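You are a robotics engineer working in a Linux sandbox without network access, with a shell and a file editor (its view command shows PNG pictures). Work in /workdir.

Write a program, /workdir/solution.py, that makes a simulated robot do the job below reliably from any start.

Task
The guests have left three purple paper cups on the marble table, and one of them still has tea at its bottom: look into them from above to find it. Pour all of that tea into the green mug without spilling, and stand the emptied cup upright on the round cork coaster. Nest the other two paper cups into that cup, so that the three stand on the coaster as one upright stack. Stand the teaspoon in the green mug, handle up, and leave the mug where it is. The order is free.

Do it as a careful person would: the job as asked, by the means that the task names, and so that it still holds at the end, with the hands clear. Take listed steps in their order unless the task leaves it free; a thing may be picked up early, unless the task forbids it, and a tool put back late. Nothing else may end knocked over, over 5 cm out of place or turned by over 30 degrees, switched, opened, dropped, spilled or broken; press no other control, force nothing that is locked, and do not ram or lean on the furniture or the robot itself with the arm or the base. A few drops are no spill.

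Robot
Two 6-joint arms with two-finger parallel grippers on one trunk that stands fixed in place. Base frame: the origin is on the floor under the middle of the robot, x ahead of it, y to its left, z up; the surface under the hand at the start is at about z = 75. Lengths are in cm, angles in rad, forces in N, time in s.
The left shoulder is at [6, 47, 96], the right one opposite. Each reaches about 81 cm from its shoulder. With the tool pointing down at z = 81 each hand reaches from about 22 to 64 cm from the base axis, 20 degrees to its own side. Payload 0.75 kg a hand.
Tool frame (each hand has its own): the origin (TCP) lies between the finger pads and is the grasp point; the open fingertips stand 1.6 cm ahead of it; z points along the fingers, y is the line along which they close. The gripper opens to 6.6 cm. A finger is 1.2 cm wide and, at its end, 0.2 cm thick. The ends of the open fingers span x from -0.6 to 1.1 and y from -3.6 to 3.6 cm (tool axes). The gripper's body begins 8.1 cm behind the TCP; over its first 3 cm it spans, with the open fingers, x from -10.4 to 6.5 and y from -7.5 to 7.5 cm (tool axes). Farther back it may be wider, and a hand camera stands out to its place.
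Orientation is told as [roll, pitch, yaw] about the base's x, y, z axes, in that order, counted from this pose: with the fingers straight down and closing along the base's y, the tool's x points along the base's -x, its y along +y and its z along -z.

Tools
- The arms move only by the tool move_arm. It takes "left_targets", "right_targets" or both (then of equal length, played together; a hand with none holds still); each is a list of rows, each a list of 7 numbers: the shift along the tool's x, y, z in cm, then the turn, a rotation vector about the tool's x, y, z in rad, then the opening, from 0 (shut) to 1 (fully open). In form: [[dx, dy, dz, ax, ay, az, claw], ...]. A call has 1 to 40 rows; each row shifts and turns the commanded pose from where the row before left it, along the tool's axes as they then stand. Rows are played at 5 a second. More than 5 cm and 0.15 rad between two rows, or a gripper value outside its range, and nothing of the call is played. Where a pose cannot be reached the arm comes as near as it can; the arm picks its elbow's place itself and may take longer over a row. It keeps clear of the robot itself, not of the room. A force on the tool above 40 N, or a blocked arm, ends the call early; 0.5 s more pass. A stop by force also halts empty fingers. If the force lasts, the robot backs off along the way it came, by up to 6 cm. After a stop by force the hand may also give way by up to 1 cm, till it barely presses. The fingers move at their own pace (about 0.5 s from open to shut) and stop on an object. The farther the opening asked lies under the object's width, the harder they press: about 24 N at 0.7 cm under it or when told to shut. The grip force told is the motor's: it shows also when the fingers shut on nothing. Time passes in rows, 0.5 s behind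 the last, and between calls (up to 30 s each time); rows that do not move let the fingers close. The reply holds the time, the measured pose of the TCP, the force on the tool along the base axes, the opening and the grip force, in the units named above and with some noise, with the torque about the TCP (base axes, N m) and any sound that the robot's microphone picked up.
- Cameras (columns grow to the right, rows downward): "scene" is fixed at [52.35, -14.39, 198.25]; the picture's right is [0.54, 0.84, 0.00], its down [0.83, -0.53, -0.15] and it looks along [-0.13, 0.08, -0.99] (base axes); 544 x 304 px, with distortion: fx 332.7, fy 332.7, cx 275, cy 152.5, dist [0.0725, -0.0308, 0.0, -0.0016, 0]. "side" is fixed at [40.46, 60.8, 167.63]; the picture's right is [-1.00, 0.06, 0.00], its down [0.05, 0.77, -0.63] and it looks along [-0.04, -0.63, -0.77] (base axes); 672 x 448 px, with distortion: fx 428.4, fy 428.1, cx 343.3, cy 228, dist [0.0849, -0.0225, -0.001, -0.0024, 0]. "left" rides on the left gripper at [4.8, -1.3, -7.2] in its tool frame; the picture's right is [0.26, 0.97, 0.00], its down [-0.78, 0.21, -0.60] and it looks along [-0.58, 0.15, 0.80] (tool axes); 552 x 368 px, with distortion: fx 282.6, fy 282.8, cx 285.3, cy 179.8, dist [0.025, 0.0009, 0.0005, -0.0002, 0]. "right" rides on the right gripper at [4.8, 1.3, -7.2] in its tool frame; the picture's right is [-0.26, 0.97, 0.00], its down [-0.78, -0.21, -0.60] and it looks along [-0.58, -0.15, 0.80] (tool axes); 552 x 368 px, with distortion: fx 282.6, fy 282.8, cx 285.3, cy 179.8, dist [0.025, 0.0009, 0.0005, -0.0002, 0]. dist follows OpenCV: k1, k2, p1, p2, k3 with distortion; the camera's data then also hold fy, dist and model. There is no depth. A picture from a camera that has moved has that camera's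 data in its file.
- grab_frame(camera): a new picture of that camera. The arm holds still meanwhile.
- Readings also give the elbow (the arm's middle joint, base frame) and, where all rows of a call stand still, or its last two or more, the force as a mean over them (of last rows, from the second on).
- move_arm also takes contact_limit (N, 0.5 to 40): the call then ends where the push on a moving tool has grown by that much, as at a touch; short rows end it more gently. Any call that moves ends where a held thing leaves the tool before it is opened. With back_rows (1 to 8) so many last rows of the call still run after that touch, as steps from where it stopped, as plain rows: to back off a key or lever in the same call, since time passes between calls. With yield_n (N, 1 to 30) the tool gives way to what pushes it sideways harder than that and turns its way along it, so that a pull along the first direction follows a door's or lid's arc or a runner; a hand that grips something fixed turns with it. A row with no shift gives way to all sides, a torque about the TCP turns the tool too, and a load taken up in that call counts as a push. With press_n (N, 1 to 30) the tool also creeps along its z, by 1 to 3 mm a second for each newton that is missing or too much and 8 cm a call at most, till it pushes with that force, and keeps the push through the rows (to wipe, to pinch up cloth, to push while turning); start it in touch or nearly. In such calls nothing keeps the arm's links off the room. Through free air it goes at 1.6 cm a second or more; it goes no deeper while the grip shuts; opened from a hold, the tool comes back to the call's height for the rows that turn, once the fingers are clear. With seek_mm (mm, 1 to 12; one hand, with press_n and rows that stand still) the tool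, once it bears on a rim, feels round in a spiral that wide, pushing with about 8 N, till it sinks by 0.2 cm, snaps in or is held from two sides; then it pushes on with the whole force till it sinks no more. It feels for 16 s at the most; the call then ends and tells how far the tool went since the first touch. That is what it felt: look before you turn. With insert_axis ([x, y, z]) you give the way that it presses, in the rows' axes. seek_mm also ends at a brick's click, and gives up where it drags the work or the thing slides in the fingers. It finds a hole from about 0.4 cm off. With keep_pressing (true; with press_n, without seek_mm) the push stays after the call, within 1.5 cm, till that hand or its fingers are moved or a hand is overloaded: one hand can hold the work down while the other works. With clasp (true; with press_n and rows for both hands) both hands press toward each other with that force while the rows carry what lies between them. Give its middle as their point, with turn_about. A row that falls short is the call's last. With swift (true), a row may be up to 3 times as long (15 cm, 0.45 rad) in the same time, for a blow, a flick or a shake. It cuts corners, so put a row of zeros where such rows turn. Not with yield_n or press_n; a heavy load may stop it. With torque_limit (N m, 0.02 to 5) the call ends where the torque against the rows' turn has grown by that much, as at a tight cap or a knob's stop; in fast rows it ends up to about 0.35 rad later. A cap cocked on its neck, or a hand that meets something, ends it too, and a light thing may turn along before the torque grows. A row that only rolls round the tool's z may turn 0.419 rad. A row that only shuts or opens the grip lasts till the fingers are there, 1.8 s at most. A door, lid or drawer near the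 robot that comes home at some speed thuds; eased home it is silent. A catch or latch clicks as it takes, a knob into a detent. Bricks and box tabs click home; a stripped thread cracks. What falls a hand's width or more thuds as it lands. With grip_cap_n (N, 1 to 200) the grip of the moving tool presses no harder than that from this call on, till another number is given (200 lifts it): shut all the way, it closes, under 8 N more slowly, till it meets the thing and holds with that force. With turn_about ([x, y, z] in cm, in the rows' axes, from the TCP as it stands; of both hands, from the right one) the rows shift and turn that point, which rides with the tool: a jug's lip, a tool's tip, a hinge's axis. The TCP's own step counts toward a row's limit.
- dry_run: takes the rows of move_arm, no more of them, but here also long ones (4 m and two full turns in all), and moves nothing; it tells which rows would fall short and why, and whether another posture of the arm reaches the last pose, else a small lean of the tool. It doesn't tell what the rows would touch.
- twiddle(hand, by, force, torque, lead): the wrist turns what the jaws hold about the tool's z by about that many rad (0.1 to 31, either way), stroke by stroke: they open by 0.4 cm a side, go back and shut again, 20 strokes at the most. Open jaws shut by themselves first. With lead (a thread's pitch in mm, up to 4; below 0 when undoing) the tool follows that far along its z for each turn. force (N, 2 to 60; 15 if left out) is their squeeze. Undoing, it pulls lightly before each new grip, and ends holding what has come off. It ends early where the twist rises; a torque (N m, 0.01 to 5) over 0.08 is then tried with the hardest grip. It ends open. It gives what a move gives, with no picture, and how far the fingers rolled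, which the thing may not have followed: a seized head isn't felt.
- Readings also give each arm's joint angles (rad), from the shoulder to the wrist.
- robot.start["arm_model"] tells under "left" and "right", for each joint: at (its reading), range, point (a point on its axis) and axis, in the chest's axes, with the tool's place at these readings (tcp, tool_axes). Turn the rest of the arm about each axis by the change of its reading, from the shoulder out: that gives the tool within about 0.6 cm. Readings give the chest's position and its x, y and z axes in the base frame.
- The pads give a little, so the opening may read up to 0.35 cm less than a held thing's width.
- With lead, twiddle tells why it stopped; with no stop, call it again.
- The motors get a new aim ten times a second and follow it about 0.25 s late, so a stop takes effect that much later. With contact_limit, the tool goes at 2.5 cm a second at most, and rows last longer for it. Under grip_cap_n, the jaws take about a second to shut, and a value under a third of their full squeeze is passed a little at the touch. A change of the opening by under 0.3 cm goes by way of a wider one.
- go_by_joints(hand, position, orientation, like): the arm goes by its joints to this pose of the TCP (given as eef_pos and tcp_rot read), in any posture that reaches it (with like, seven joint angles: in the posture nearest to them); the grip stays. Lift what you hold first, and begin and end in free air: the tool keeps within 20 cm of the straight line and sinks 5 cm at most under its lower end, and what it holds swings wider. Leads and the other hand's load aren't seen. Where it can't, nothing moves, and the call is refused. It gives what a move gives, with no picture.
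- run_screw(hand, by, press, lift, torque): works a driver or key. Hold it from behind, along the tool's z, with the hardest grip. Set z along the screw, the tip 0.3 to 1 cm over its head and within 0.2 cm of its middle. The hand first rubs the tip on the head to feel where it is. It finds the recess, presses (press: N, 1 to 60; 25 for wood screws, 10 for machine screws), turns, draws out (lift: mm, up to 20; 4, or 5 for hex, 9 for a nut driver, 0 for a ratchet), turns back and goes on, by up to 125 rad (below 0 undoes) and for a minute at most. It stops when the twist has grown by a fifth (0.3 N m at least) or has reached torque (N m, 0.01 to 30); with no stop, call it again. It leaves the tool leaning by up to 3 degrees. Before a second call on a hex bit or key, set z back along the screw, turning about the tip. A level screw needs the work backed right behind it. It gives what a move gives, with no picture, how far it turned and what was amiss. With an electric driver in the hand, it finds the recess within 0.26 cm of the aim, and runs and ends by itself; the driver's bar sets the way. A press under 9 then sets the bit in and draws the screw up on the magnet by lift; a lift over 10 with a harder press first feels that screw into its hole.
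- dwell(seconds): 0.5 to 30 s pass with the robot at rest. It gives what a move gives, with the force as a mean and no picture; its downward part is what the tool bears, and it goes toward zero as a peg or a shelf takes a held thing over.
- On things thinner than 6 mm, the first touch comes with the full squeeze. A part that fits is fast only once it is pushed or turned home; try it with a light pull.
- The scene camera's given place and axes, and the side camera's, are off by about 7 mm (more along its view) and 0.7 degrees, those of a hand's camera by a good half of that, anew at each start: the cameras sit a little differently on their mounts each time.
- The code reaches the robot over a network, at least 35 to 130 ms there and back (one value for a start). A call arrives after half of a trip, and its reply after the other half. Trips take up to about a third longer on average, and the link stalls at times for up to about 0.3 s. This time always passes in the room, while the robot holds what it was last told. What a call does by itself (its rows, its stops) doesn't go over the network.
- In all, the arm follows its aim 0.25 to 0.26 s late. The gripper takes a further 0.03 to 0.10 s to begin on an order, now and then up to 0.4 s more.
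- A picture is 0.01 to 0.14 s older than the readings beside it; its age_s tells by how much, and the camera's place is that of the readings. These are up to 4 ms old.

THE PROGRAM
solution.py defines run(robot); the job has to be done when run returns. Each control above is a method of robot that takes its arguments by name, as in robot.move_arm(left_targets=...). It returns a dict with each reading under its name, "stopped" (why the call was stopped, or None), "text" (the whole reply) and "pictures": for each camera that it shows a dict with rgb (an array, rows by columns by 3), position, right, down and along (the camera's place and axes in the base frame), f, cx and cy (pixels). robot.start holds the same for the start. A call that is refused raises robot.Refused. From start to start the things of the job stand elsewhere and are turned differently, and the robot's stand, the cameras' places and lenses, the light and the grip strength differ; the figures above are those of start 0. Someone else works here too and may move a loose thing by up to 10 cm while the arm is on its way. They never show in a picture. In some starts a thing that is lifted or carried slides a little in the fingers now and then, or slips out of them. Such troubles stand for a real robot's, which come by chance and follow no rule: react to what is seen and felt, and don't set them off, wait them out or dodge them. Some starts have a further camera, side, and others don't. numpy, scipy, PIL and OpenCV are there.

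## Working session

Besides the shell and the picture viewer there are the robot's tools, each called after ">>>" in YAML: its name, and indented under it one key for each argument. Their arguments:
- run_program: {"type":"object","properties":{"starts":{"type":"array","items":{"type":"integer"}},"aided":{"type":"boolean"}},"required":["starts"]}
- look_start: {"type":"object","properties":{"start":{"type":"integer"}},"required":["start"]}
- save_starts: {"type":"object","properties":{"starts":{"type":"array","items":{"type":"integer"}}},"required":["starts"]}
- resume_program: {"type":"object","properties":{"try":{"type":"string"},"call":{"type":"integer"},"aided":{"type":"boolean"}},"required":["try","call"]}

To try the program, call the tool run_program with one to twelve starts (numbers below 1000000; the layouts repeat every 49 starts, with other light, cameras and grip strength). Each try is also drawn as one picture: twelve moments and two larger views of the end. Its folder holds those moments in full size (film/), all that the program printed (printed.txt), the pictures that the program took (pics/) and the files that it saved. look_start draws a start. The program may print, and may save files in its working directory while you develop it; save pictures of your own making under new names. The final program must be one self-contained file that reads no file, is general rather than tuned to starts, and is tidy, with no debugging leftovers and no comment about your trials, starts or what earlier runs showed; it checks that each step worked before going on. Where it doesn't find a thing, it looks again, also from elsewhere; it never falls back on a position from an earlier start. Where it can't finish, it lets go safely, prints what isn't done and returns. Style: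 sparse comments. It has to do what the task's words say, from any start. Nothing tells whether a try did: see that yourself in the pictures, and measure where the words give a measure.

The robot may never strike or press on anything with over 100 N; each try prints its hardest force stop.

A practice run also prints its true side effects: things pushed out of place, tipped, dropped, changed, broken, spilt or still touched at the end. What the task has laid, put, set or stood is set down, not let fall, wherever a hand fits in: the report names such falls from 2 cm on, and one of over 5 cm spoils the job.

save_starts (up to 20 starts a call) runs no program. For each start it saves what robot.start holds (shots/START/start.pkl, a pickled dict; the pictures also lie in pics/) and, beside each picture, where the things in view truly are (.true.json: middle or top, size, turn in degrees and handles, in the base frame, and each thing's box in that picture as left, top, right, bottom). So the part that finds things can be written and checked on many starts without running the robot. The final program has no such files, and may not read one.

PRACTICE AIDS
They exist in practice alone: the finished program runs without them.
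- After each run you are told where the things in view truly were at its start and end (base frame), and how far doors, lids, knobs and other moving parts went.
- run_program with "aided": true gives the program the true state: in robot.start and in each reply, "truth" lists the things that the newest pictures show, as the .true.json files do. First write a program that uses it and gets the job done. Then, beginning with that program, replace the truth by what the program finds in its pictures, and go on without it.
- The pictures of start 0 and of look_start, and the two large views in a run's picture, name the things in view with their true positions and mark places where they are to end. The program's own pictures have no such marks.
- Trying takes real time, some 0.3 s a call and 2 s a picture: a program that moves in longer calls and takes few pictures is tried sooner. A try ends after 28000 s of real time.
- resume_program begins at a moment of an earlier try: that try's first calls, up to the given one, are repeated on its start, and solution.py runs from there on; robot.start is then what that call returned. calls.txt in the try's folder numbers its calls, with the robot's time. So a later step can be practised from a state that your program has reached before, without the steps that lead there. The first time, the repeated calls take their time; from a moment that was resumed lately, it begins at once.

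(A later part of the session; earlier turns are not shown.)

```bash
cd /workdir && cat src/8_spoon.py src/9_job.py
```

```text
# ---------------------------------------------------------------- handling the spoon

def spoon_grip(lean, flip):
    """The spoon's pose in the tool's axes when the fingertips, on the table, hold its handle."""
    tips = shift(-2.5, 0, 0.6 * abs(np.sin(lean))) @ turn(Y, -lean) @ turn(Z, flip) @ turn(X, np.pi)
    return inverse(tips @ shift(0, 0, -FINGERTIP))


SPOON_GRIPS = [spoon_grip(lean, flip) for lean, flip in product((-0.45, -0.3, -0.15, 0.1, 0.25, 0.4, 0.55), (0, np.pi))]
SPOON_OPENING = 3.6


def standing_in(mug):
    """Spoon poses about the mug, shaped (route, step), that lower it bowl first."""
    heading, slant = grid(around(24), [-0.22, 0.0, 0.2]).T
    poses = turn(Z, heading) @ shift(-5 * slant, 0, 1.5) @ turn(Y, np.pi / 2 + slant) @ shift(-SPOON_END, 0, -0.8)
    return Goal(mug, shift(0, 0, [11, 5, 0]) @ poses[:, None], 0.0)


class SpoonHandler:
    """Finds the spoon, takes it by its handle and stands it in the mug."""

    def __init__(self, scene):
        self.scene = scene
        self.arm = self.grip = self.found = None

    def finder(self, view, near=None):
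        bodies = (thing.body + margin for thing in self.scene.things for margin in circle(1.5, 0, 4))
        return SpoonFinder(view.without(bodies), near)

    def find_near(self, place):
        """The spoon's pose if enough close views agree on it, else None."""
        scene, agreeing = self.scene, []
        for _ in range(5):
            arm = scene.arms_by_distance(place)[0]
            scene.park(scene.other(arm), scene.mug.ring)
            view = scene.look_at(arm, place, [24, 28, 33], [0.1, 0.3])
            if view is None:
                return None
            finder = self.finder(view, place)
            spoon = finder.spoons()[0]
            if spoon.score < 0.24:
                return None
            spoon = spoon._replace(pose=finder.fitted(spoon.pose, 2.0).pose)
            agreeing = [other for other in agreeing if apart(spoon.pose, other.pose, SPOON_POINTS) < 1.5] + [spoon]
            if len(agreeing) > 1 and sum(spoon.score - 0.1 for spoon in agreeing) > 0.5:
                return midway(spoon.pose, agreeing[-2].pose)
            place = origin(spoon.pose)
        return None

    def find(self):
        """Look closely at the likeliest places, then at the whole table."""
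        scene = self.scene
        for arm in scene.arms:
            scene.park(arm, scene.mug.ring)
        guesses = [spoon for camera in scene.fixed_cameras for spoon in self.finder(scene.look(camera)).spoons()[:3]]
        for place in [origin(spoon.pose) for spoon in sorted(guesses, key=lambda spoon: -spoon.score)] + list(SWEEP):
            pose = self.find_near(place)
            if pose is not None:
                return pose
        scene.mug.has_spoon = None
        raise Setback("the teaspoon is not found")

    def aside(self, arm):
        """The goal of laying the spoon well inside the table, best so that an arm can take it on to the mug."""
        scene, mug = self.scene, self.scene.mug
        table = np.vstack([scene.known_table, apply(self.found, SPOON_POINTS)])
        goal = spread_over(lowering_onto(mug, 5.0, 0.5), np.vstack([scene.free_places(table, 7.0), origin(self.found)]), arm)
        poses = at(mug.foot) @ goal.routes[:, -1]
        risk = 2 * np.maximum(overhang(apply(poses, SPOON_POINTS), table).max(1) + 2, 0)
        onward = [self.grasp_costs(arm, grip, poses, need=1.5) for grip in SPOON_GRIPS
                  if np.isfinite(self.route_costs(arm, grip, standing_in(mug))[1]).any()]
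        return goal._replace(penalty=goal.penalty + risk + np.min(onward, 0, initial=20))

    def grasp_costs(self, arm, grips, spoons, need=0.5):
        postures = joints_for(arm.hand, raised((spoons @ inverse(grips))[:, None], [6, need]))
        return self.scene.planner(arm, SPOON_OPENING).cost(postures, need)

    def route_costs(self, arm, grip, goal):
        """The first posture and the cost of each of a goal's routes."""
        postures = joints_for(arm.hand, at(goal.thing.foot) @ goal.routes @ inverse(grip))
        return postures[:, 0], self.scene.planner(arm, SPOON_OPENING).cost(postures, need=0.5) + goal.penalty

    def plan_grasp(self, goal):
        """The arm and grip that suit both the spoon's place and its goal, or None."""
        grasps = list(product(self.scene.arms, SPOON_GRIPS))
        costs = [self.grasp_costs(arm, grip[None], self.found)[0] + grip[Z, X] ** 2
                 + self.route_costs(arm, grip, goal)[1].min(initial=np.inf) for arm, grip in grasps]
        return next((grasps[i] for i in cheapest(np.array(costs))), None)

    def handle_seen(self, arm, spoon):
        """The spoon's pose, made good by a look between the fingers."""
        view = self.scene.look(arm.hand)
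        found = SpoonFinder(view, origin(spoon), 12).fitted(spoon, 0.6)
        if found.score < 1 + 4 * view.shows(apply(found.pose, SPOON_POINTS)).mean():
            raise Setback("the teaspoon is no longer where it was")
        return found.pose

    def check_grip(self):
        if not 0.3 < self.arm.opening < 1.3:
            raise Setback("the teaspoon's handle is not in the fingers")

    def pick(self, goal, taker):
        """Take the spoon with a grip that suits the goal, or else so that it can be laid ready for the taker."""
        scene, spoon = self.scene, self.found
        scene.refresh()
        plan = self.plan_grasp(goal) or self.plan_grasp(self.aside(taker))
        if plan is None:
            raise Setback("the teaspoon is out of reach")
        arm, grip = plan
        scene.park(scene.other(arm), scene.mug.ring)
        scene.travel(arm, joints_for(arm.hand, raised(spoon @ inverse(grip), 6)), SPOON_OPENING)
        for height in (2.5, 1.0):
            pose = raised(spoon @ inverse(grip), height)
            arm.move_straight(pose, 4)
            arm.settle(pose, 0.25)
            spoon = self.handle_seen(arm, spoon)
        arm.feel_down((spoon @ inverse(grip))[Z, 3])
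        arm.shut()
        self.arm, self.grip, arm.load = arm, grip, apply(grip, SPOON_POINTS)
        self.check_grip()
        arm.rise(3.0)
        self.check_grip()

    def bring(self, goal):
        """Carry the spoon to the beginning of one of a goal's routes and give that route; None if out of reach."""
        scene, arm = self.scene, self.arm
        for _ in range(5):
            scene.refresh()
            postures, cost = self.route_costs(arm, self.grip, goal)
            if not np.isfinite(cost).any():
                return None
            best = np.argmin(cost + 0.3 * length(postures - arm.joints))
            scene.travel(arm, postures[best], 0.0, speed=12)
            self.check_grip()
            if scene.confirm(goal.thing, arm) < 0.7:
                return at(goal.thing.foot) @ goal.routes[best]
        raise Setback(f"the {goal.thing.kind} does not stay where it is seen")

    def put(self, goal):
        """Take the spoon to a goal and let go of it; False if out of reach."""
        arm, route = self.arm, self.bring(goal)
        if route is None:
            return False
        for pose in route @ inverse(self.grip):
            arm.move_straight(pose, 4)
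            arm.settle(pose, 0.3, origin(self.grip @ shift(SPOON_END, 0, 0)))
        self.release()
        arm.move_straight(raised(arm.pose @ shift(0, 0, -4), 2), 3)
        arm.rise(4.0)
        return True

    def release(self):
        arm, mug = self.arm, self.scene.mug
        if length((origin(arm.pose @ self.grip) - mug.foot)[:2]) < 14:
            mug.has_spoon = None
        self.arm = arm.load = None
        arm.open(SPOON_OPENING)

    def stand_in_mug(self):
        """Stand the spoon in the mug, or pass it on by way of the table."""
        goal, taker = standing_in(self.scene.mug), self.scene.arms_by_distance(self.scene.mug.foot)[0]
        if self.arm is None:
            self.found = self.find()
            self.pick(goal, taker)
        if not (self.put(goal) or self.put(self.aside(taker))):
            raise Setback("no place for the teaspoon is within reach")

    def recover(self):
        try:
            self.check_grip()
            self.arm.rise(11.0)
        except Setback:
            self.release()


# ---------------------------------------------------------------- the job

MOST_STEPS, MOST_SETBACKS, ON_COASTER = 45, 8, 1.9


class Job:
    def __init__(self, robot):
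        self.scene = Scene(robot)
        self.cups, self.spoon = CupHandler(self.scene), SpoonHandler(self.scene)
        self.uncalibrated = list(self.scene.arms)
        self.tea_cup = None

    def calibrate(self):
        self.scene.calibrate(self.uncalibrated[0])
        self.scene.park(self.uncalibrated.pop(0))

    def find_tea(self):
        """Look into each cup; one that the close look does not bear out is searched for anew."""
        for cup in self.scene.cups:
            try:
                self.scene.inspect(cup)
            except Setback:
                self.scene.lose(cup)
                self.scene.doubtful_places.append(cup.foot)
                raise
        with_tea = [cup for cup in self.scene.cups if cup.has_tea]
        if len(with_tea) != 1:
            raise Setback(f"{len(with_tea)} cups seem to hold tea")
        self.tea_cup = with_tea[0]

    def pour(self):
        scene, cups, mug = self.scene, self.cups, self.scene.mug
        route = cups.fetch(self.tea_cup, pouring_into(mug))
        for step, spin in enumerate(POUR[:, 3]):
            cups.move_to(at(mug.foot) @ route[step], 4.0, spin, 0.7 if step else 0.35)
            cups.check_grip()
            if step == 1 and scene.confirm(mug, cups.arm) > 1.0:
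                raise Setback("the mug has been moved")
        scene.readings.update(scene.robot.dwell(seconds=4))
        self.tea_cup.has_tea, self.tea_cup.wet_side = None, unit(cups.pose[Z, :3] * [-1, -1, 0])
        cups.back_off()

    def stand_on_coaster(self):
        cup, coaster = self.tea_cup, self.scene.coaster
        route = self.cups.fetch(cup, standing_on(coaster, cup.stacked + COASTER_HEIGHT))
        self.cups.set_down(at(coaster.foot) @ route[-1])
        self.scene.look_again()

    def on_coaster(self):
        cup, coaster, things = self.tea_cup, self.scene.coaster, self.scene.things
        return cup in things and coaster in things and length((cup.foot - coaster.foot)[:2]) < ON_COASTER

    def check_pour(self):
        self.scene.inspect(self.scene.mug)
        self.scene.inspect(self.tea_cup)

    def nest_one(self):
        """The cup's foot slides down the wet side, to wipe off drops that would jam between the walls."""
        scene, cups, stack = self.scene, self.cups, self.tea_cup
        cup = cups.cup or min((cup for cup in scene.cups if cup is not stack), key=lambda cup: length(cup.foot - stack.foot))
        route = cups.fetch(cup, lowering_onto(stack, CUP_HEIGHT + 2, CUP_HEIGHT + 1, 14, 10, 6, 2.5))
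        cups.move_to(at(stack.foot) @ route[1])
        cups.check_grip()
        if scene.confirm(stack, cups.arm) > 0.7:
            raise Setback("the stack has been moved")
        for pose in route[2:-1]:
            cups.move_to(at(stack.foot + stack.wet_side * CUP_TAPER * (pose[Z, 3] - NESTED_HEIGHT)) @ pose)
        fingertips = apply(inverse(cups.grip), grid([-0.6, 1.1], [0], [FINGERTIP]))
        height = max(CUP_HEIGHT - fingertips[:, Z].min() + 0.75, 2.2)
        cups.move_to(at(stack.foot + height * UP) @ turn(Z, heading_of(route[0])), 2.0, within=0.3, corrections=2)
        cups.release(scene.lost)

    def find_lost(self):
        """A missing cup is in the stack if that has grown; else it is searched for like the other things."""
        scene, stack = self.scene, self.tea_cup
        cups = [thing for thing in scene.lost if thing.kind == "cup"]
        if cups and stack in scene.things:
            base = TABLE + COASTER_HEIGHT * self.on_coaster()
            stack.stands_at(np.r_[stack.foot[:2], base + stack.stacked + 1.0], 1.5, 1.5)
            scene.inspect(stack)
            if stack.foot[Z] - base > stack.stacked + 0.7:
                stack.count, stack.stacked, stack.wet_side = stack.count + 1, stack.foot[Z] - base, cups[-1].wet_side
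                scene.lost.remove(cups[-1])
        if scene.lost:
            scene.find_lost()

    def next_cup_step(self):
        cup, held = self.tea_cup, self.cups.cup
        if self.scene.lost:
            return self.find_lost
        if self.uncalibrated:
            return self.calibrate
        if cup is None:
            return self.find_tea
        if cup.has_tea:
            return self.pour
        if held in (cup, None) and not self.on_coaster():
            return self.stand_on_coaster
        if cup.has_tea is None:
            return self.check_pour
        return self.nest_one if cup.count < 3 else None

    def check_mug(self):
        """Look for the spoon in the tea, if need be from several sides, as a reflection may hide it."""
        scene, mug = self.scene, self.scene.mug
        mug.has_spoon = any(shows_handle_in_tea(scene.inspect(mug), mug.foot) and mug.has_tea for _ in range(3))

    def next_spoon_step(self):
        mug = self.scene.mug
        if mug.has_spoon or mug.has_tea is False:
            return None
        if mug in self.scene.lost:
            return self.find_lost
        return self.check_mug if None in (mug.has_tea, mug.has_spoon) else self.spoon.stand_in_mug

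    def take_stock(self):
        """Get the arms clear, see what they still hold and look at the table anew."""
        if self.cups.cup:
            self.cups.recover()
        if self.spoon.arm:
            self.spoon.recover()
        for arm in self.scene.arms:
            if arm.load is None and arm.pose[Z, 3] < TABLE + 22:
                arm.open(max(arm.opening, 3.2))
                arm.rise(6.0)
            self.scene.park(arm)
        if self.scene.things:
            self.scene.look_again()

    def let_go(self):
        with suppress(Setback):
            self.take_stock()
        with suppress(Setback):
            if self.cups.cup:
                self.cups.put_aside(self.cups.arm)
            if self.spoon.arm:
                self.spoon.put(self.spoon.aside(self.spoon.arm))
            self.take_stock()

    def work_through(self, next_step, step=None):
        """Take step after step till none is left; after too many setbacks, put down what is held."""
        setbacks = 0
        for _ in range(MOST_STEPS):
            step = step or next_step()
            if step is None:
                return
            try:
                step()
                step = None
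            except Setback as setback:
                print("Setback:", setback)
                step, setbacks = self.take_stock, setbacks + 1
                if setbacks > MOST_SETBACKS:
                    break
        self.let_go()

    def not_done(self):
        cup, mug = self.tea_cup, self.scene.mug
        parts = {"pouring the tea into the mug": cup and cup.has_tea is False and mug.has_tea,
                 "standing the emptied cup on the coaster": self.on_coaster(),
                 "nesting the other two cups": cup and cup.count == 3 and cup.stacked < 2 * NESTED_HEIGHT + 2.2,
                 "standing the teaspoon in the mug": mug.has_spoon}
        return [part for part, done in parts.items() if not done]


def run(robot):
    job = Job(robot)
    job.work_through(job.next_cup_step, job.take_stock)
    job.work_through(job.next_spoon_step)
    if not job.not_done():
        job.work_through(job.next_cup_step, job.take_stock)
    print("Not done: " + "; ".join(job.not_done()) if job.not_done() else "All done.")
```

>>> run_program:
  starts: [44,45,46,47,48,7008,7012,7016,7020,7024,7028,7036]

```text
start 44: the program ran to its end; ended at 364 s after 196 calls; force stops 0; side effects: none; picture: runs/071_start44/film.png
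truly, at the start (base frame, cm): used paper cup middle [32.7, 22.2, 82.7], turned 176.0 degrees; mug middle [41.0, 4.3, 79.7], turned -52.0 degrees; coaster top [42.4, 38.2, 75.6], turned 75.0 degrees; used paper cup middle [59.7, 33.5, 82.7], turned 62.0 degrees; used paper cup middle [35.7, 53.4, 82.7], turned -58.0 degrees; cup far top [59.7, 33.5, 75.9], turned 62.0 degrees; teaspoon middle [39.5, -23.9, 75.7], turned -71.0 degrees; mug green top [39.9, 5.7, 75.7], turned -52.0 degrees
truly, at the end (base frame, cm): used paper cup middle [42.1, 38.3, 83.3], turned -154.0 degrees; mug middle [41.0, 4.3, 79.7], turned -52.0 degrees; coaster top [42.4, 38.2, 75.6], turned 75.0 degrees; used paper cup middle [42.1, 38.3, 85.1], turned -88.0 degrees; cup near top [42.1, 38.3, 76.5], turned -154.0 degrees; used paper cup middle [42.1, 38.3, 86.9], turned 63.0 degrees; cup right top [42.1, 38.3, 78.3], turned -88.0 degrees; teaspoon middle [39.3, 8.2, 82.3], turned -80.0 degrees; mug green top [39.9, 5.7, 75.7], turned -52.0 degrees; coaster middle [42.4, 38.2, 75.3], turned 75.0 degrees
All done.

start 45: the program ran to its end; ended at 413 s after 242 calls; force stops 0; side effects: none; picture: runs/071_start45/film.png
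truly, at the start (base frame, cm): used paper cup middle [35.9, 5.7, 82.7], turned -156.0 degrees; mug middle [33.8, -18.5, 79.7], turned 49.0 degrees; coaster top [31.6, 20.1, 75.6], turned 1.0 degrees; used paper cup middle [56.9, 14.8, 82.7], turned -43.0 degrees; used paper cup middle [48.2, 33.5, 82.7], turned 156.0 degrees; teaspoon middle [49.0, -50.2, 75.7], turned -124.0 degrees; mug green top [32.6, -19.9, 75.7], turned 49.0 degrees; coaster middle [31.6, 20.1, 75.3], turned 1.0 degrees
truly, at the end (base frame, cm): used paper cup middle [31.5, 20.1, 83.3], turned -157.0 degrees; mug middle [33.8, -18.5, 79.7], turned 49.0 degrees; coaster top [31.6, 20.1, 75.6], turned 1.0 degrees; used paper cup middle [31.5, 20.1, 84.7], turned 130.0 degrees; cup near top [31.5, 20.1, 76.5], turned -157.0 degrees; used paper cup middle [31.5, 20.1, 86.4], turned -55.0 degrees; cup right top [31.5, 20.1, 77.8], turned 130.0 degrees; teaspoon middle [30.8, -18.0, 82.3], turned -46.0 degrees; mug green top [32.6, -19.9, 75.7], turned 49.0 degrees
All done.

start 46: the program ran to its end; ended at 813 s after 348 calls; force stops 0; side effects: cup near tipped; spilled 155 ml or g; cup near was dropped, not set down; something was spilt; picture: runs/071_start46/film.png
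truly, at the start (base frame, cm): used paper cup middle [35.8, 15.3, 82.7], turned -120.0 degrees; mug middle [34.4, -0.4, 79.7], turned -101.0 degrees; coaster top [31.5, 32.7, 75.6], turned 66.0 degrees; used paper cup middle [59.8, 26.5, 82.7], turned 87.0 degrees; used paper cup middle [44.5, 46.3, 82.7], turned -6.0 degrees; cup far top [59.8, 26.5, 75.9], turned 87.0 degrees; teaspoon middle [39.5, -41.3, 75.7], turned -116.0 degrees; mug green top [34.8, 1.4, 75.7], turned -101.0 degrees; coaster middle [31.5, 32.7, 75.3], turned 66.0 degrees
truly, at the end (base frame, cm): used paper cup middle [31.8, 17.0, 78.8], turned -108.0 degrees; mug middle [34.4, -0.4, 79.7], turned -101.0 degrees; coaster top [31.5, 32.7, 75.6], turned 66.0 degrees; used paper cup middle [59.8, 26.5, 82.7], turned 87.0 degrees; cup near top [26.5, 12.7, 78.0], turned -108.0 degrees; used paper cup middle [44.5, 46.3, 82.7], turned -6.0 degrees; cup far top [59.8, 26.5, 75.9], turned 87.0 degrees; teaspoon middle [39.5, -41.3, 75.7], turned -116.0 degrees; mug green top [34.8, 1.4, 75.7], turned -101.0 degrees; coaster middle [31.5, 32.7, 75.3], turned 66.0 degrees
Setback: the left arm stopped early: stopped in row 12 (left hand): the held thing left the tool; the commanded pose is now the measured one
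Setback: not found standing: cup
Setback: the cup is no longer where it was
Setback: the cup is no longer where it was
Setback: not found standing: cup
Setback: not found standing: cup
Setback: not found standing: cup
Setback: not found standing: cup
Setback: not found standing: cup
Not done: pouring the tea into the mug; standing the emptied cup on the coaster; nesting the other two cups; standing the teaspoon in the mug

start 47: the program ran to its end; ended at 379 s after 221 calls; force stops 0; side effects: none; picture: runs/071_start47/film.png
truly, at the start (base frame, cm): used paper cup middle [39.6, -2.5, 82.7], turned -40.0 degrees; mug middle [43.2, -16.1, 79.7], turned 1.0 degrees; coaster top [35.7, 15.9, 75.6], turned -54.0 degrees; used paper cup middle [59.5, 10.0, 82.7], turned 49.0 degrees; used paper cup middle [50.4, 31.2, 82.7], turned -127.0 degrees; cup far top [59.5, 10.0, 75.9], turned 49.0 degrees; teaspoon middle [41.9, -47.2, 75.7], turned -127.0 degrees; mug green top [41.4, -16.1, 75.7], turned 1.0 degrees; coaster middle [35.7, 15.9, 75.3], turned -54.0 degrees
truly, at the end (base frame, cm): used paper cup middle [36.2, 16.3, 83.3], turned 20.0 degrees; mug middle [43.2, -16.1, 79.7], turned 1.0 degrees; coaster top [35.7, 15.9, 75.6], turned -54.0 degrees; used paper cup middle [36.2, 16.3, 84.8], turned -158.0 degrees; cup near top [36.2, 16.3, 76.5], turned 20.0 degrees; used paper cup middle [36.2, 16.3, 86.6], turned 46.0 degrees; cup right top [36.2, 16.3, 77.9], turned -158.0 degrees; teaspoon middle [40.0, -14.1, 82.3], turned -53.0 degrees; mug green top [41.4, -16.1, 75.7], turned 1.0 degrees
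All done.

start 48: the program ran to its end; ended at 345 s after 203 calls; force stops 0; side effects: none; picture: runs/071_start48/film.png
truly, at the start (base frame, cm): used paper cup middle [40.4, 12.5, 82.7], turned -23.0 degrees; mug middle [39.4, -4.8, 79.7], turned 61.0 degrees; coaster top [39.0, 28.9, 75.6], turned -42.0 degrees; used paper cup middle [53.6, 30.4, 82.7], turned 9.0 degrees; used paper cup middle [45.7, 44.0, 82.7], turned -12.0 degrees; cup far top [53.6, 30.4, 75.9], turned 9.0 degrees; teaspoon middle [49.9, -41.7, 75.7], turned -75.0 degrees; mug green top [38.5, -6.4, 75.7], turned 61.0 degrees; coaster middle [39.0, 28.9, 75.3], turned -42.0 degrees
truly, at the end (base frame, cm): used paper cup middle [38.8, 28.8, 83.3], turned -6.0 degrees; mug middle [39.4, -4.8, 79.7], turned 61.0 degrees; coaster top [39.0, 28.9, 75.6], turned -42.0 degrees; used paper cup middle [38.7, 28.8, 84.7], turned 12.0 degrees; cup near top [38.8, 28.8, 76.5], turned -6.0 degrees; used paper cup middle [38.8, 28.8, 86.0], turned -42.0 degrees; cup far top [38.7, 28.8, 77.8], turned 12.0 degrees; teaspoon middle [37.4, -4.1, 82.3], turned -67.0 degrees; mug green top [38.5, -6.4, 75.7], turned 61.0 degrees; coaster middle [39.0, 28.9, 75.3], turned -42.0 degrees
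All done.

start 7008: the program ran to its end; ended at 453 s after 246 calls; force stops 0; side effects: none; picture: runs/071_start7008/film.png
truly, at the start (base frame, cm): used paper cup middle [38.3, 18.8, 82.7], turned -175.0 degrees; mug middle [43.9, -2.6, 79.7], turned -53.0 degrees; coaster top [33.2, 43.0, 75.6], turned 83.0 degrees; used paper cup middle [61.3, 26.9, 82.7], turned 66.0 degrees; used paper cup middle [46.4, 35.6, 82.7], turned 70.0 degrees; cup far top [61.3, 26.9, 75.9], turned 66.0 degrees; teaspoon middle [39.9, -43.9, 75.7], turned 145.0 degrees; mug green top [42.8, -1.2, 75.7], turned -53.0 degrees; coaster middle [33.2, 43.0, 75.3], turned 83.0 degrees
truly, at the end (base frame, cm): used paper cup middle [33.4, 43.9, 83.3], turned -95.0 degrees; mug middle [43.9, -2.6, 79.7], turned -53.0 degrees; coaster top [33.2, 43.0, 75.6], turned 83.0 degrees; used paper cup middle [33.4, 43.9, 84.7], turned 86.0 degrees; cup near top [33.4, 43.9, 76.5], turned -95.0 degrees; used paper cup middle [33.4, 43.9, 86.0], turned 121.0 degrees; cup right top [33.4, 43.9, 77.9], turned 86.0 degrees; teaspoon middle [45.2, -1.4, 82.2], turned -178.0 degrees; mug green top [42.8, -1.2, 75.7], turned -53.0 degrees; coaster middle [33.2, 43.0, 75.3], turned 83.0 degrees
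Setback: the right arm stopped early: stopped in row 9 (right hand): the held thing left the tool; the commanded pose is now the measured one
All done.

start 7012: the program ran to its end; ended at 385 s after 214 calls; force stops 0; side effects: none; picture: runs/071_start7012/film.png
truly, at the start (base frame, cm): used paper cup middle [36.1, 7.9, 82.7], turned 20.0 degrees; mug middle [25.3, -11.6, 79.7], turned -85.0 degrees; coaster top [28.4, 25.0, 75.6], turned 25.0 degrees; used paper cup middle [61.7, 21.6, 82.7], turned 37.0 degrees; cup near top [36.1, 7.9, 75.9], turned 20.0 degrees; used paper cup middle [41.3, 40.2, 82.7], turned 104.0 degrees; teaspoon middle [44.8, -47.5, 75.7], turned -75.0 degrees; mug green top [25.1, -9.8, 75.7], turned -85.0 degrees; coaster middle [28.4, 25.0, 75.3], turned 25.0 degrees
truly, at the end (base frame, cm): used paper cup middle [28.8, 25.0, 83.3], turned 37.0 degrees; mug middle [25.3, -11.6, 79.7], turned -85.0 degrees; coaster top [28.4, 25.0, 75.6], turned 25.0 degrees; used paper cup middle [28.8, 25.0, 85.0], turned 76.0 degrees; cup near top [28.8, 25.0, 76.5], turned 37.0 degrees; used paper cup middle [28.8, 25.0, 86.8], turned -6.0 degrees; cup right top [28.8, 25.0, 78.1], turned 76.0 degrees; teaspoon middle [23.3, -8.0, 82.3], turned -40.0 degrees; mug green top [25.1, -9.8, 75.7], turned -85.0 degrees
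All done.

start 7016: the program ran to its end; ended at 433 s after 252 calls; force stops 0; side effects: none; picture: runs/071_start7016/film.png
truly, at the start (base frame, cm): used paper cup middle [46.4, 11.2, 82.7], turned 134.0 degrees; mug middle [47.8, -15.7, 79.7], turned -33.0 degrees; coaster top [41.5, 26.9, 75.6], turned 53.0 degrees; used paper cup middle [66.4, 23.6, 82.7], turned -57.0 degrees; used paper cup middle [51.0, 48.1, 82.7], turned 167.0 degrees; cup far top [66.4, 23.6, 75.9], turned -57.0 degrees; teaspoon middle [40.8, -33.5, 75.7], turned -85.0 degrees; mug green top [46.3, -14.7, 75.7], turned -33.0 degrees; coaster middle [41.5, 26.9, 75.3], turned 53.0 degrees
truly, at the end (base frame, cm): used paper cup middle [41.9, 26.4, 83.3], turned 166.0 degrees; mug middle [47.8, -15.7, 79.7], turned -33.0 degrees; coaster top [41.5, 26.9, 75.6], turned 53.0 degrees; used paper cup middle [41.9, 26.4, 85.1], turned 142.0 degrees; cup near top [41.9, 26.4, 76.5], turned 166.0 degrees; used paper cup middle [41.9, 26.4, 86.5], turned -56.0 degrees; cup right top [41.9, 26.4, 78.3], turned 142.0 degrees; teaspoon middle [45.9, -12.6, 82.0], turned -75.0 degrees; mug green top [46.3, -14.7, 75.7], turned -33.0 degrees
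All done.

start 7020: the program ran to its end; ended at 400 s after 229 calls; force stops 0; side effects: none; picture: runs/071_start7020/film.png
truly, at the start (base frame, cm): used paper cup middle [43.4, 7.5, 82.7], turned 30.0 degrees; mug middle [48.8, -7.9, 79.7], turned 35.0 degrees; coaster top [45.4, 21.6, 75.6], turned -2.0 degrees; used paper cup middle [63.9, 18.2, 82.7], turned -7.0 degrees; used paper cup middle [48.4, 41.9, 82.7], turned 126.0 degrees; cup far top [63.9, 18.2, 75.9], turned -7.0 degrees; teaspoon middle [44.9, -46.1, 75.7], turned -79.0 degrees; mug green top [47.3, -8.9, 75.7], turned 35.0 degrees; coaster middle [45.4, 21.6, 75.3], turned -2.0 degrees
truly, at the end (base frame, cm): used paper cup middle [44.5, 21.9, 83.3], turned 41.0 degrees; mug middle [48.8, -7.9, 79.7], turned 35.0 degrees; coaster top [45.4, 21.6, 75.6], turned -2.0 degrees; used paper cup middle [44.5, 21.9, 84.7], turned -12.0 degrees; cup near top [44.5, 21.9, 76.5], turned 41.0 degrees; used paper cup middle [44.5, 21.9, 86.0], turned 96.0 degrees; cup far top [44.5, 21.9, 77.8], turned -12.0 degrees; teaspoon middle [46.5, -6.5, 82.2], turned -66.0 degrees; mug green top [47.3, -8.9, 75.7], turned 35.0 degrees
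All done.

start 7024: the program ran to its end; ended at 383 s after 201 calls; force stops 0; side effects: none; picture: runs/071_start7024/film.png
truly, at the start (base frame, cm): used paper cup middle [37.9, 20.6, 82.7], turned 35.0 degrees; mug middle [39.2, -5.0, 79.7], turned 27.0 degrees; coaster top [33.7, 37.2, 75.6], turned 158.0 degrees; used paper cup middle [60.2, 34.2, 82.7], turned 22.0 degrees; used paper cup middle [45.2, 56.2, 82.7], turned -179.0 degrees; cup far top [60.2, 34.2, 75.9], turned 22.0 degrees; teaspoon middle [41.4, -40.4, 75.7], turned 176.0 degrees; coaster middle [33.7, 37.2, 75.3], turned 158.0 degrees
truly, at the end (base frame, cm): used paper cup middle [33.6, 37.1, 83.3], turned 116.0 degrees; mug middle [39.2, -5.0, 79.7], turned 27.0 degrees; coaster top [33.7, 37.2, 75.6], turned 158.0 degrees; used paper cup middle [33.6, 37.1, 84.7], turned 152.0 degrees; cup near top [33.6, 37.1, 76.5], turned 116.0 degrees; used paper cup middle [33.6, 37.1, 86.4], turned 36.0 degrees; cup right top [33.6, 37.1, 77.8], turned 152.0 degrees; teaspoon middle [35.6, -4.5, 82.2], turned -31.0 degrees; mug green top [37.6, -5.8, 75.7], turned 27.0 degrees; coaster middle [33.7, 37.2, 75.3], turned 158.0 degrees
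All done.

start 7028: the program ran to its end; ended at 521 s after 279 calls; force stops 0; side effects: none; picture: runs/071_start7028/film.png
truly, at the start (base frame, cm): used paper cup middle [30.7, 1.0, 82.7], turned -61.0 degrees; mug middle [34.9, -24.8, 79.7], turned 133.0 degrees; coaster top [34.0, 20.9, 75.6], turned -159.0 degrees; used paper cup middle [48.9, 14.8, 82.7], turned 15.0 degrees; cup near top [30.7, 1.0, 75.9], turned -61.0 degrees; used paper cup middle [35.6, 39.8, 82.7], turned -35.0 degrees; cup far top [48.9, 14.8, 75.9], turned 15.0 degrees; teaspoon middle [30.5, -41.7, 75.7], turned -90.0 degrees; mug green top [36.1, -26.1, 75.7], turned 133.0 degrees; coaster middle [34.0, 20.9, 75.3], turned -159.0 degrees
truly, at the end (base frame, cm): used paper cup middle [33.8, 20.9, 83.3], turned -45.0 degrees; mug middle [34.9, -24.8, 79.7], turned 133.0 degrees; coaster top [34.0, 20.9, 75.6], turned -159.0 degrees; used paper cup middle [33.8, 20.9, 84.7], turned 9.0 degrees; cup near top [33.8, 20.9, 76.5], turned -45.0 degrees; used paper cup middle [33.8, 20.9, 86.0], turned -80.0 degrees; cup far top [33.8, 20.9, 77.8], turned 9.0 degrees; teaspoon middle [35.1, -24.4, 82.0], turned -61.0 degrees; mug green top [36.1, -26.1, 75.7], turned 133.0 degrees
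All done.

start 7036: the program ran to its end; ended at 466 s after 284 calls; force stops 0; side effects: none; picture: runs/071_start7036/film.png
truly, at the start (base frame, cm): used paper cup middle [37.6, 8.0, 82.7], turned 52.0 degrees; mug middle [32.4, -8.3, 79.7], turned 65.0 degrees; coaster top [37.0, 22.2, 75.6], turned -102.0 degrees; used paper cup middle [58.6, 22.4, 82.7], turned 123.0 degrees; used paper cup middle [42.6, 41.7, 82.7], turned -49.0 degrees; cup far top [58.6, 22.4, 75.9], turned 123.0 degrees; teaspoon middle [49.6, -43.3, 75.7], turned 90.0 degrees; mug green top [31.7, -9.9, 75.7], turned 65.0 degrees; coaster middle [37.0, 22.2, 75.3], turned -102.0 degrees
truly, at the end (base frame, cm): used paper cup middle [36.5, 22.2, 83.3], turned 86.0 degrees; mug middle [32.4, -8.3, 79.7], turned 65.0 degrees; coaster top [37.1, 22.2, 75.6], turned -102.0 degrees; used paper cup middle [36.5, 22.2, 85.0], turned -91.0 degrees; cup near top [36.5, 22.2, 76.5], turned 86.0 degrees; used paper cup middle [36.5, 22.2, 86.3], turned 107.0 degrees; cup right top [36.5, 22.2, 78.1], turned -91.0 degrees; teaspoon middle [30.5, -7.5, 82.3], turned -59.0 degrees; mug green top [31.7, -9.9, 75.7], turned 65.0 degrees
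Setback: the mug is no longer where it was
Setback: the mug is no longer where it was
All done.
```

View /workdir/runs/071_start46/film.png

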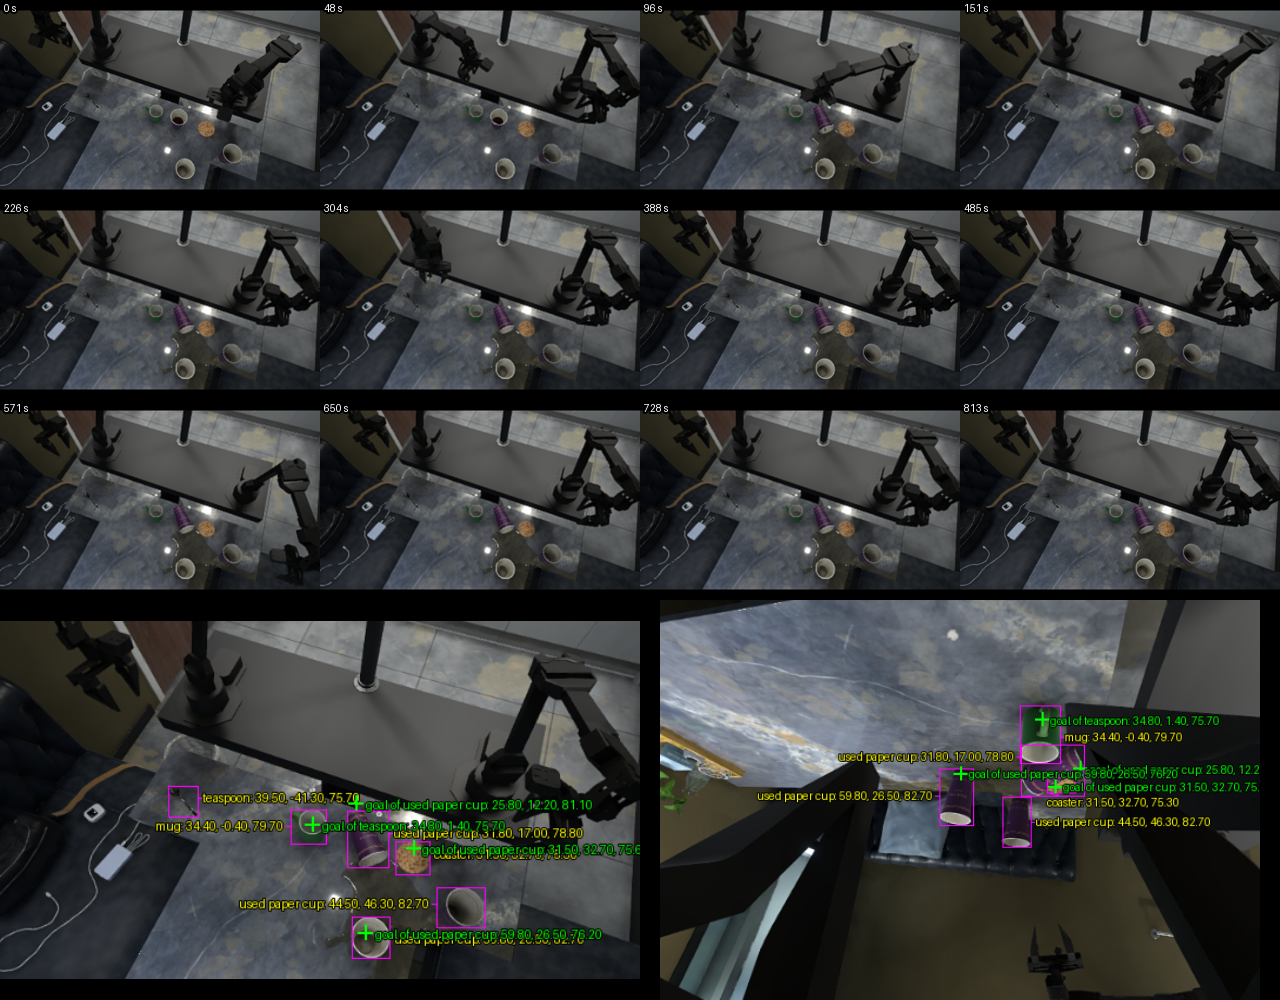

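```bash
cd /workdir && ls runs/071_start46 && grep -n "left the tool" runs/071_start46/calls.txt | cut -c1-300; sed -n 45,72p runs/071_start46/calls.txt | cut -c1-260; cat dev/pl.py dev/pv.py dev/trace.py
```

```text
calls.txt
film
film.png
pics
printed.txt
solution.py
45 91.0 s grab_frame
46 94.8 s move_arm
47 96.0 s move_arm
48 96.1 s grab_frame
49 98.3 s move_arm
50 98.3 s grab_frame
51 100.9 s move_arm
52 101.0 s grab_frame
53 103.9 s move_arm
54 107.1 s move_arm
55 108.7 s move_arm
56 112.5 s move_arm
57 114.5 s move_arm
58 114.5 s grab_frame
59 114.7 s grab_frame
60 115.5 s grab_frame
61 118.3 s move_arm
62 118.4 s grab_frame
63 120.5 s move_arm
64 125.8 s move_arm
65 125.9 s grab_frame
66 130.7 s move_arm
67 134.3 s move_arm
68 134.4 s grab_frame
69 137.7 s move_arm
70 143.1 s move_arm
71 143.1 s grab_frame
72 148.0 s move_arm
import sys,glob,json
run,a,b=sys.argv[1],int(sys.argv[2]),int(sys.argv[3]); o=[]
for f in sorted(glob.glob(run+'/pics/*.json')):
    n=int(f.split('/')[-1][:3])
    if a<=n<=b and 'true' not in f:
        c=json.load(open(f)); cam=f.split('_')[-1][:-5]
        o.append('%d%s'%(n,cam[0] if cam!='side' else 'S')+('(%.0f,%.0f,%.0f)'%tuple(c['position']) if cam in('left','right') else ''))
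print(' '.join(o))
import sys,glob,cv2,numpy as np
run,out=sys.argv[1:3]; ims=[]
for n in sys.argv[3:]:
    f=glob.glob(f'{run}/pics/{int(n):03d}_*.png')[0]; im=cv2.imread(f)
    im=cv2.resize(im,(460,int(460*im.shape[0]/im.shape[1])),interpolation=cv2.INTER_AREA); im=cv2.copyMakeBorder(im,0,310-im.shape[0],0,0,0)
    cv2.putText(im,f.split('/')[-1],(3,14),0,0.5,(0,255,255),1); ims.append(im)
while len(ims)%3: ims.append(ims[0]*0)
cv2.imwrite(out,np.vstack([np.hstack(ims[i:i+3]) for i in range(0,len(ims),3)]))


# ======================= development tracer =======================
import pickle as _pk, time as _tm, traceback as _tb, functools as _ft
_LOG=[]; _S={'truth':[], 'depth':0, 'n':0, 't':0, 'job':None, 'pic':0}
def _log(*a):
    with open('out.txt','a') as f: print('%3d %5.0f'%(_S['n'],_S['t']),' '*_S['depth'],*a,file=f)
def _f(v,n=2): return '['+' '.join('%.*f'%(n,x) for x in np.ravel(v))+']'
_KN={'used paper cup':'cup','mug':'mug','coaster':'coaster','teaspoon':'spoon'}
def _true(kind,p):
    c=[]
    for t in _S['truth']:
        if _KN.get(t['name'])==kind and 'tilt' in t:
            x=np.array(t['centre'],float)
            if kind=='mug': x[:2]-=1.87*np.array([np.cos(np.radians(t['yaw'])),np.sin(np.radians(t['yaw']))])
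            c.append((x,t))
    return min(c,key=lambda c:length(c[0]-p)) if c else (None,None)
def _watch():
    now=[(t['name'],np.array(t['centre']),t['tilt']) for t in _S['truth'] if 'tilt' in t and t['name'] in _KN]; old=_S.get('old'); _S['old']=now; j=_S['job']
    if not old or not j: return
    held=[apply(a.pose,a.load).mean(0) for a in j.scene.arms if a.load is not None]
    new=[x for x in now if not any(x[0]==o[0] and length(x[1]-o[1])<0.75 for o in old)]
    for m,d,u in old:
        if any(m==x[0] and length(x[1]-d)<0.75 for x in now) or any(length(h-d)<5 for h in held): continue
        c=[x for x in new if x[0]==m]
        if c: _log('** MOVED',m,d,'->',[(x[1],x[2]) for x in c],'tcp',[_f(origin(a.pose),0) for a in j.scene.arms])
def _start(st):
    st=dict(st)
    if _NOSIDE(st): st['pictures']={k:v for k,v in st['pictures'].items() if k!='side'}
    _log('cameras',list(st['pictures'])); return st
_NOSIDE=lambda st:int(round(st['left_eef_pos'][0]*100))%2==0
class _Robot:
    def __init__(s,r): s.r=r; s.start=_start(r.start); s.Refused=r.Refused; _S['truth']=r.start.get('truth',[]); _LOG.append(('start',{},r.start))
    def __getattr__(s,name):
        def call(**kw):
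            r=getattr(s.r,name)(**kw); _S['n']+=1; _S['t']=r.get('time',_S['t']); _S['truth']=r.get('truth',_S['truth'])
            _watch()
            _LOG.append((name,kw,{k:v for k,v in r.items() if k!='pictures'}))
            odd=[x for x in r['text'].split('\n') if not x.startswith(('left_','right_','time','chest','taken','stops so far')) and 'allow a turn' not in x]
            if odd or r['stopped']: _log('!!',name,r['stopped'],odd)
            return r
        return call
def _wrap(cls,name,after=None,enter=False):
    f=getattr(cls,name)
    @_ft.wraps(f)
    def g(*a,**k):
        if enter: _log('>',name,*[getattr(x,'hand',getattr(x,'kind','')) for x in a[1:]]); _S['depth']+=1
        try: r=f(*a,**k)
        except Setback as e:
            if not hasattr(e,'told'): _log('SETBACK',name,e); e.told=1
            raise
        finally:
            if enter: _S['depth']-=1
        if after: after(r,*a,**k)
        return r
    setattr(cls,name,g)
_VIEWS=[]
def _a_look(v,s,cam):
    v.n=_S['n']; d=dict(v.__dict__); d['rgb']=cv2.imencode('.png',v.rgb.astype(np.uint8))[1]; d['blocked']=cv2.imencode('.png',v.blocked)[1]; d['channels']={}
    d['truth']=_S['truth']; d['things']=[(t.kind,t.foot.copy(),t.body) for t in s.things]; d['arms']={a.hand:(a.pose,a.opening,a.load) for a in s.arms}; d['grip']=_S['job'].cups.grip; d['wet']=_S['job'].tea_cup and _S['job'].tea_cup.wet_side
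    d['why']=[x.name for x in _tb.extract_stack() if x.name not in('g','look','_a_look')][-4:]
    _VIEWS.append(d)
def _a_sight(r,s,view,thing,search=0):
    if r is None and not search: return
    x,t=_true(thing.kind,thing.foot+[0,0,7.7]); e=''
    if r and hasattr(s.survey,'last'): e='sur %.1f seen %.2f sup %.2f'%s.survey.last
    if (search and 'look_again' not in [x.name for x in _tb.extract_stack()]) or r is False or (r and s.survey.last[0]>3): _log('sight'+'*'*(search>5),view.camera,thing.kind,r,_f(thing.foot,1),'err '+_f((thing.foot-x)[:2]) if t else '',e,(t['foot_top_z'],t['tilt']) if t and thing.kind=='cup' and t['foot_top_z'][0]!=75 else '')
def _a_sur(r,s,view,kind,fit,mark): s.last=(r,fit.seen,fit.support)
def _a_see(r,j):
    arm,grip=j.arm,j.grip
    T=arm.pose@r; c=apply(T,np.array([[0,0,7.75]]))[0]; x,t=_true('cup',c); d=inverse(grip)@r
    _log('in hand: pinch',_f(origin(inverse(r))),'turned',_f(np.degrees(rotation_vector(d)),1),'tilt %.1f'%np.degrees(np.arccos(min(1,T[2,2]))),('true %d err %s'%(t['tilt'],_f(c-x)) if t else ''),'open',arm.opening,arm.readings[arm.hand+'_gripper_force'])
_st=Arm.settle
def _settle(s,goal,within=0.2,point=(0,0,0),*a,**k):
    P=np.array([point],float); n=_S['n']; e0=(apply(s.pose,P)-apply(goal,P))[0]; r=_st(s,goal,within,point,*a,**k)
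    _log('settle',s.hand,_f(e0),'->',_f((apply(s.pose,P)-apply(goal,P))[0]),_S['n']-n,'q',_f(s.joints,1),'F',_f(s.readings[s.hand+'_ft_force'],0)); return r
Arm.settle=_settle
def _a_cal(r,s,arm):
    v=s.survey; sd=np.sqrt(np.diag(v.covariance)); i=v.joint_error[arm.hand]; m=v.mount_error[arm.hand]
    _log('cal',arm.hand,_f(np.degrees(v.values[i]),1),_f(np.degrees(sd[i]),1),_f(v.values[m][:3]),_f(sd[m][:3]),len(v.sightings[arm.hand]))
def _sp(p): return (_f(origin(p)[:2],1),round(float(np.degrees(np.arctan2(p[1,0],p[0,0])))))
def _tsp():
    x,t=_true('spoon',np.zeros(3)); return ('true',_f(x,1),t['yaw'],t['tilt'],t['foot_top_z']) if t else ''
def _a_sp(r,s):
    _log('spoons','z%.0f'%s.eye[2],[(*_sp(q.pose),round(float(q.score),2)) for q in r[:2]],_tsp())
def _a_spg(r,s):
    P=s.arm.pose@s.grip; _log('spoon grip',s.arm.opening,s.arm.grip_force,'believed',_f(origin(P@shift(0,0,.7)),1),'tilt %.0f'%np.degrees(np.arcsin(-P[2,0])),_tsp())
_wrap(SpoonFinder,'fitted',lambda r,s,p,a:_log('handle',_sp(p),'->',_sp(r.pose),'%.2f'%r.score,_tsp()))
_wrap(SpoonHandler,'check_grip',_a_spg)
_wrap(SpoonHandler,'plan_grasp',lambda r,s,*a:_log('spoon plan',r and (r[0].hand,'lean %.2f'%np.arcsin(r[1][2,0]))))
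_wrap(Arm,'feel_down',lambda r,s,h:_log('feel_down want %.2f at %.2f aimed %.2f'%(h,s.pose[2,3],s.aimed_pose[2,3]),'F',_f(s.readings[s.hand+'_ft_force'],0)))
for _n in ('pick','find','find_near','bring','put','release','recover','stand_in_mug'): _wrap(SpoonHandler,_n,None,True)
_wrap(Scene,'look',_a_look); _wrap(Scene,'sight',_a_sight); _wrap(Survey,'surprise',_a_sur); _wrap(CupHandler,'see_cup',_a_see); _wrap(Scene,'calibrate',_a_cal,True); _wrap(SpoonFinder,'spoons',_a_sp)
_wrap(Scene,'inspect',lambda r,s,t,*a,**k:_log('inspect',t.kind,'tea',t.has_tea,'spoon',t.has_spoon,'foot',_f(t.foot,1),_tsp() if t.kind=='mug' else ''))
_wrap(CupHandler,'plan_grasp',lambda r,j,*a:_log('plan',r and (r[0].hand,'lean %.2f'%np.arcsin(r[1][0,2]))))
for _n in [n for n,f in vars(Job).items() if callable(f) and not n.startswith('_') and not n.endswith('choices') and n not in('on_coaster','next_cup_step','next_spoon_step','not_done')]: _wrap(Job,_n,None,True)
for _n in ('pick','bring','release','set_down','put_aside','recover'): _wrap(CupHandler,_n,None,True)
_wrap(Job,'__init__',lambda r,j,*a:_S.update(job=j))
_run=run
def run(robot):
    t=_tm.time(); c=_tm.process_time()
    try: _run(_Robot(robot))
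    except Exception: _log(_tb.format_exc()); print('CRASH',_tb.format_exc()[-300:])
    finally:
        _log('END real %.0f cpu %.0f'%(_tm.time()-t,_tm.process_time()-c),[(t['name'][-5:],t['centre'],t['tilt'],t['foot_top_z']) for t in _S['truth'] if 'tilt' in t])
        _pk.dump(_LOG,open('log.pkl','wb')); _pk.dump(_VIEWS,open('views.pkl','wb'))
```

```bash
cd /workdir && sed -n 30,50p runs/071_start46/calls.txt | tr '\n' ';'; echo; python3 dev/pl.py runs/071_start46 0 34
```

```text
30 64.3 s move_arm;31 64.4 s grab_frame;32 68.9 s move_arm;33 72.4 s move_arm;34 72.5 s grab_frame;35 76.1 s move_arm;36 78.9 s move_arm;37 82.6 s move_arm;38 82.7 s grab_frame;39 85.1 s move_arm;40 85.2 s grab_frame;41 87.4 s move_arm;42 89.3 s move_arm;43 90.7 s move_arm;44 90.8 s grab_frame;45 91.0 s grab_frame;46 94.8 s move_arm;47 96.0 s move_arm;48 96.1 s grab_frame;49 98.3 s move_arm;50 98.3 s grab_frame;
0l(28,30,120) 0r(25,-46,123) 0s 0S 4s 5S 7l(28,62,119) 10l(32,44,113) 12l(43,21,110) 15l(33,6,110) 17l(32,22,105) 21r(35,-26,114) 24r(22,-12,123) 26r(16,-2,104) 29r(13,9,103) 32r(25,-8,116)
```

```bash
cd /workdir && python3 dev/pl.py runs/071_start46 33 56; ls runs/071_start46/pics | grep png | sed -n 14,32p | tr '\n' ' '; cat runs/071_start46/calls.txt | sed -n 1,30p | tr '\n' ';'
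```

```text
36l(56,29,107) 40l(34,19,108) 44l(43,50,107) 49l(28,14,101) 52l(28,14,96)
026_right.png 029_right.png 032_right.png 036_left.png 040_left.png 044_left.png 049_left.png 052_left.png 057_left.png 058_scene.png 061_left.png 064_left.png 066_left.png 074_scene.png 075_scene.png 076_side.png 078_right.png 082_right.png 086_left.png 1 4.2 s move_arm;2 8.2 s move_arm;3 8.3 s grab_frame;4 10.1 s grab_frame;5 12.2 s move_arm;6 12.3 s grab_frame;7 15.0 s move_arm;8 15.1 s grab_frame;9 17.7 s move_arm;10 17.7 s grab_frame;11 21.5 s move_arm;12 21.5 s grab_frame;13 23.9 s move_arm;14 24.0 s grab_frame;15 29.9 s move_arm;16 32.8 s move_arm;17 32.8 s grab_frame;18 36.8 s move_arm;19 36.8 s grab_frame;20 40.0 s move_arm;21 40.1 s grab_frame;22 42.5 s move_arm;23 42.5 s grab_frame;24 47.9 s move_arm;25 48.0 s grab_frame;26 52.0 s move_arm;27 55.8 s move_arm;28 55.9 s grab_frame;29 59.8 s move_arm;30 64.3 s move_arm;
```

```bash
cd /workdir && python3 dev/pv.py runs/071_start46 v/s46_a.png 49 52 57 58 61 64; python3 dev/pl.py runs/071_start46 57 66
```

```text
57l(28,14,99) 58s 61l(27,17,111) 64l(26,17,114) 66l(26,18,118)
```

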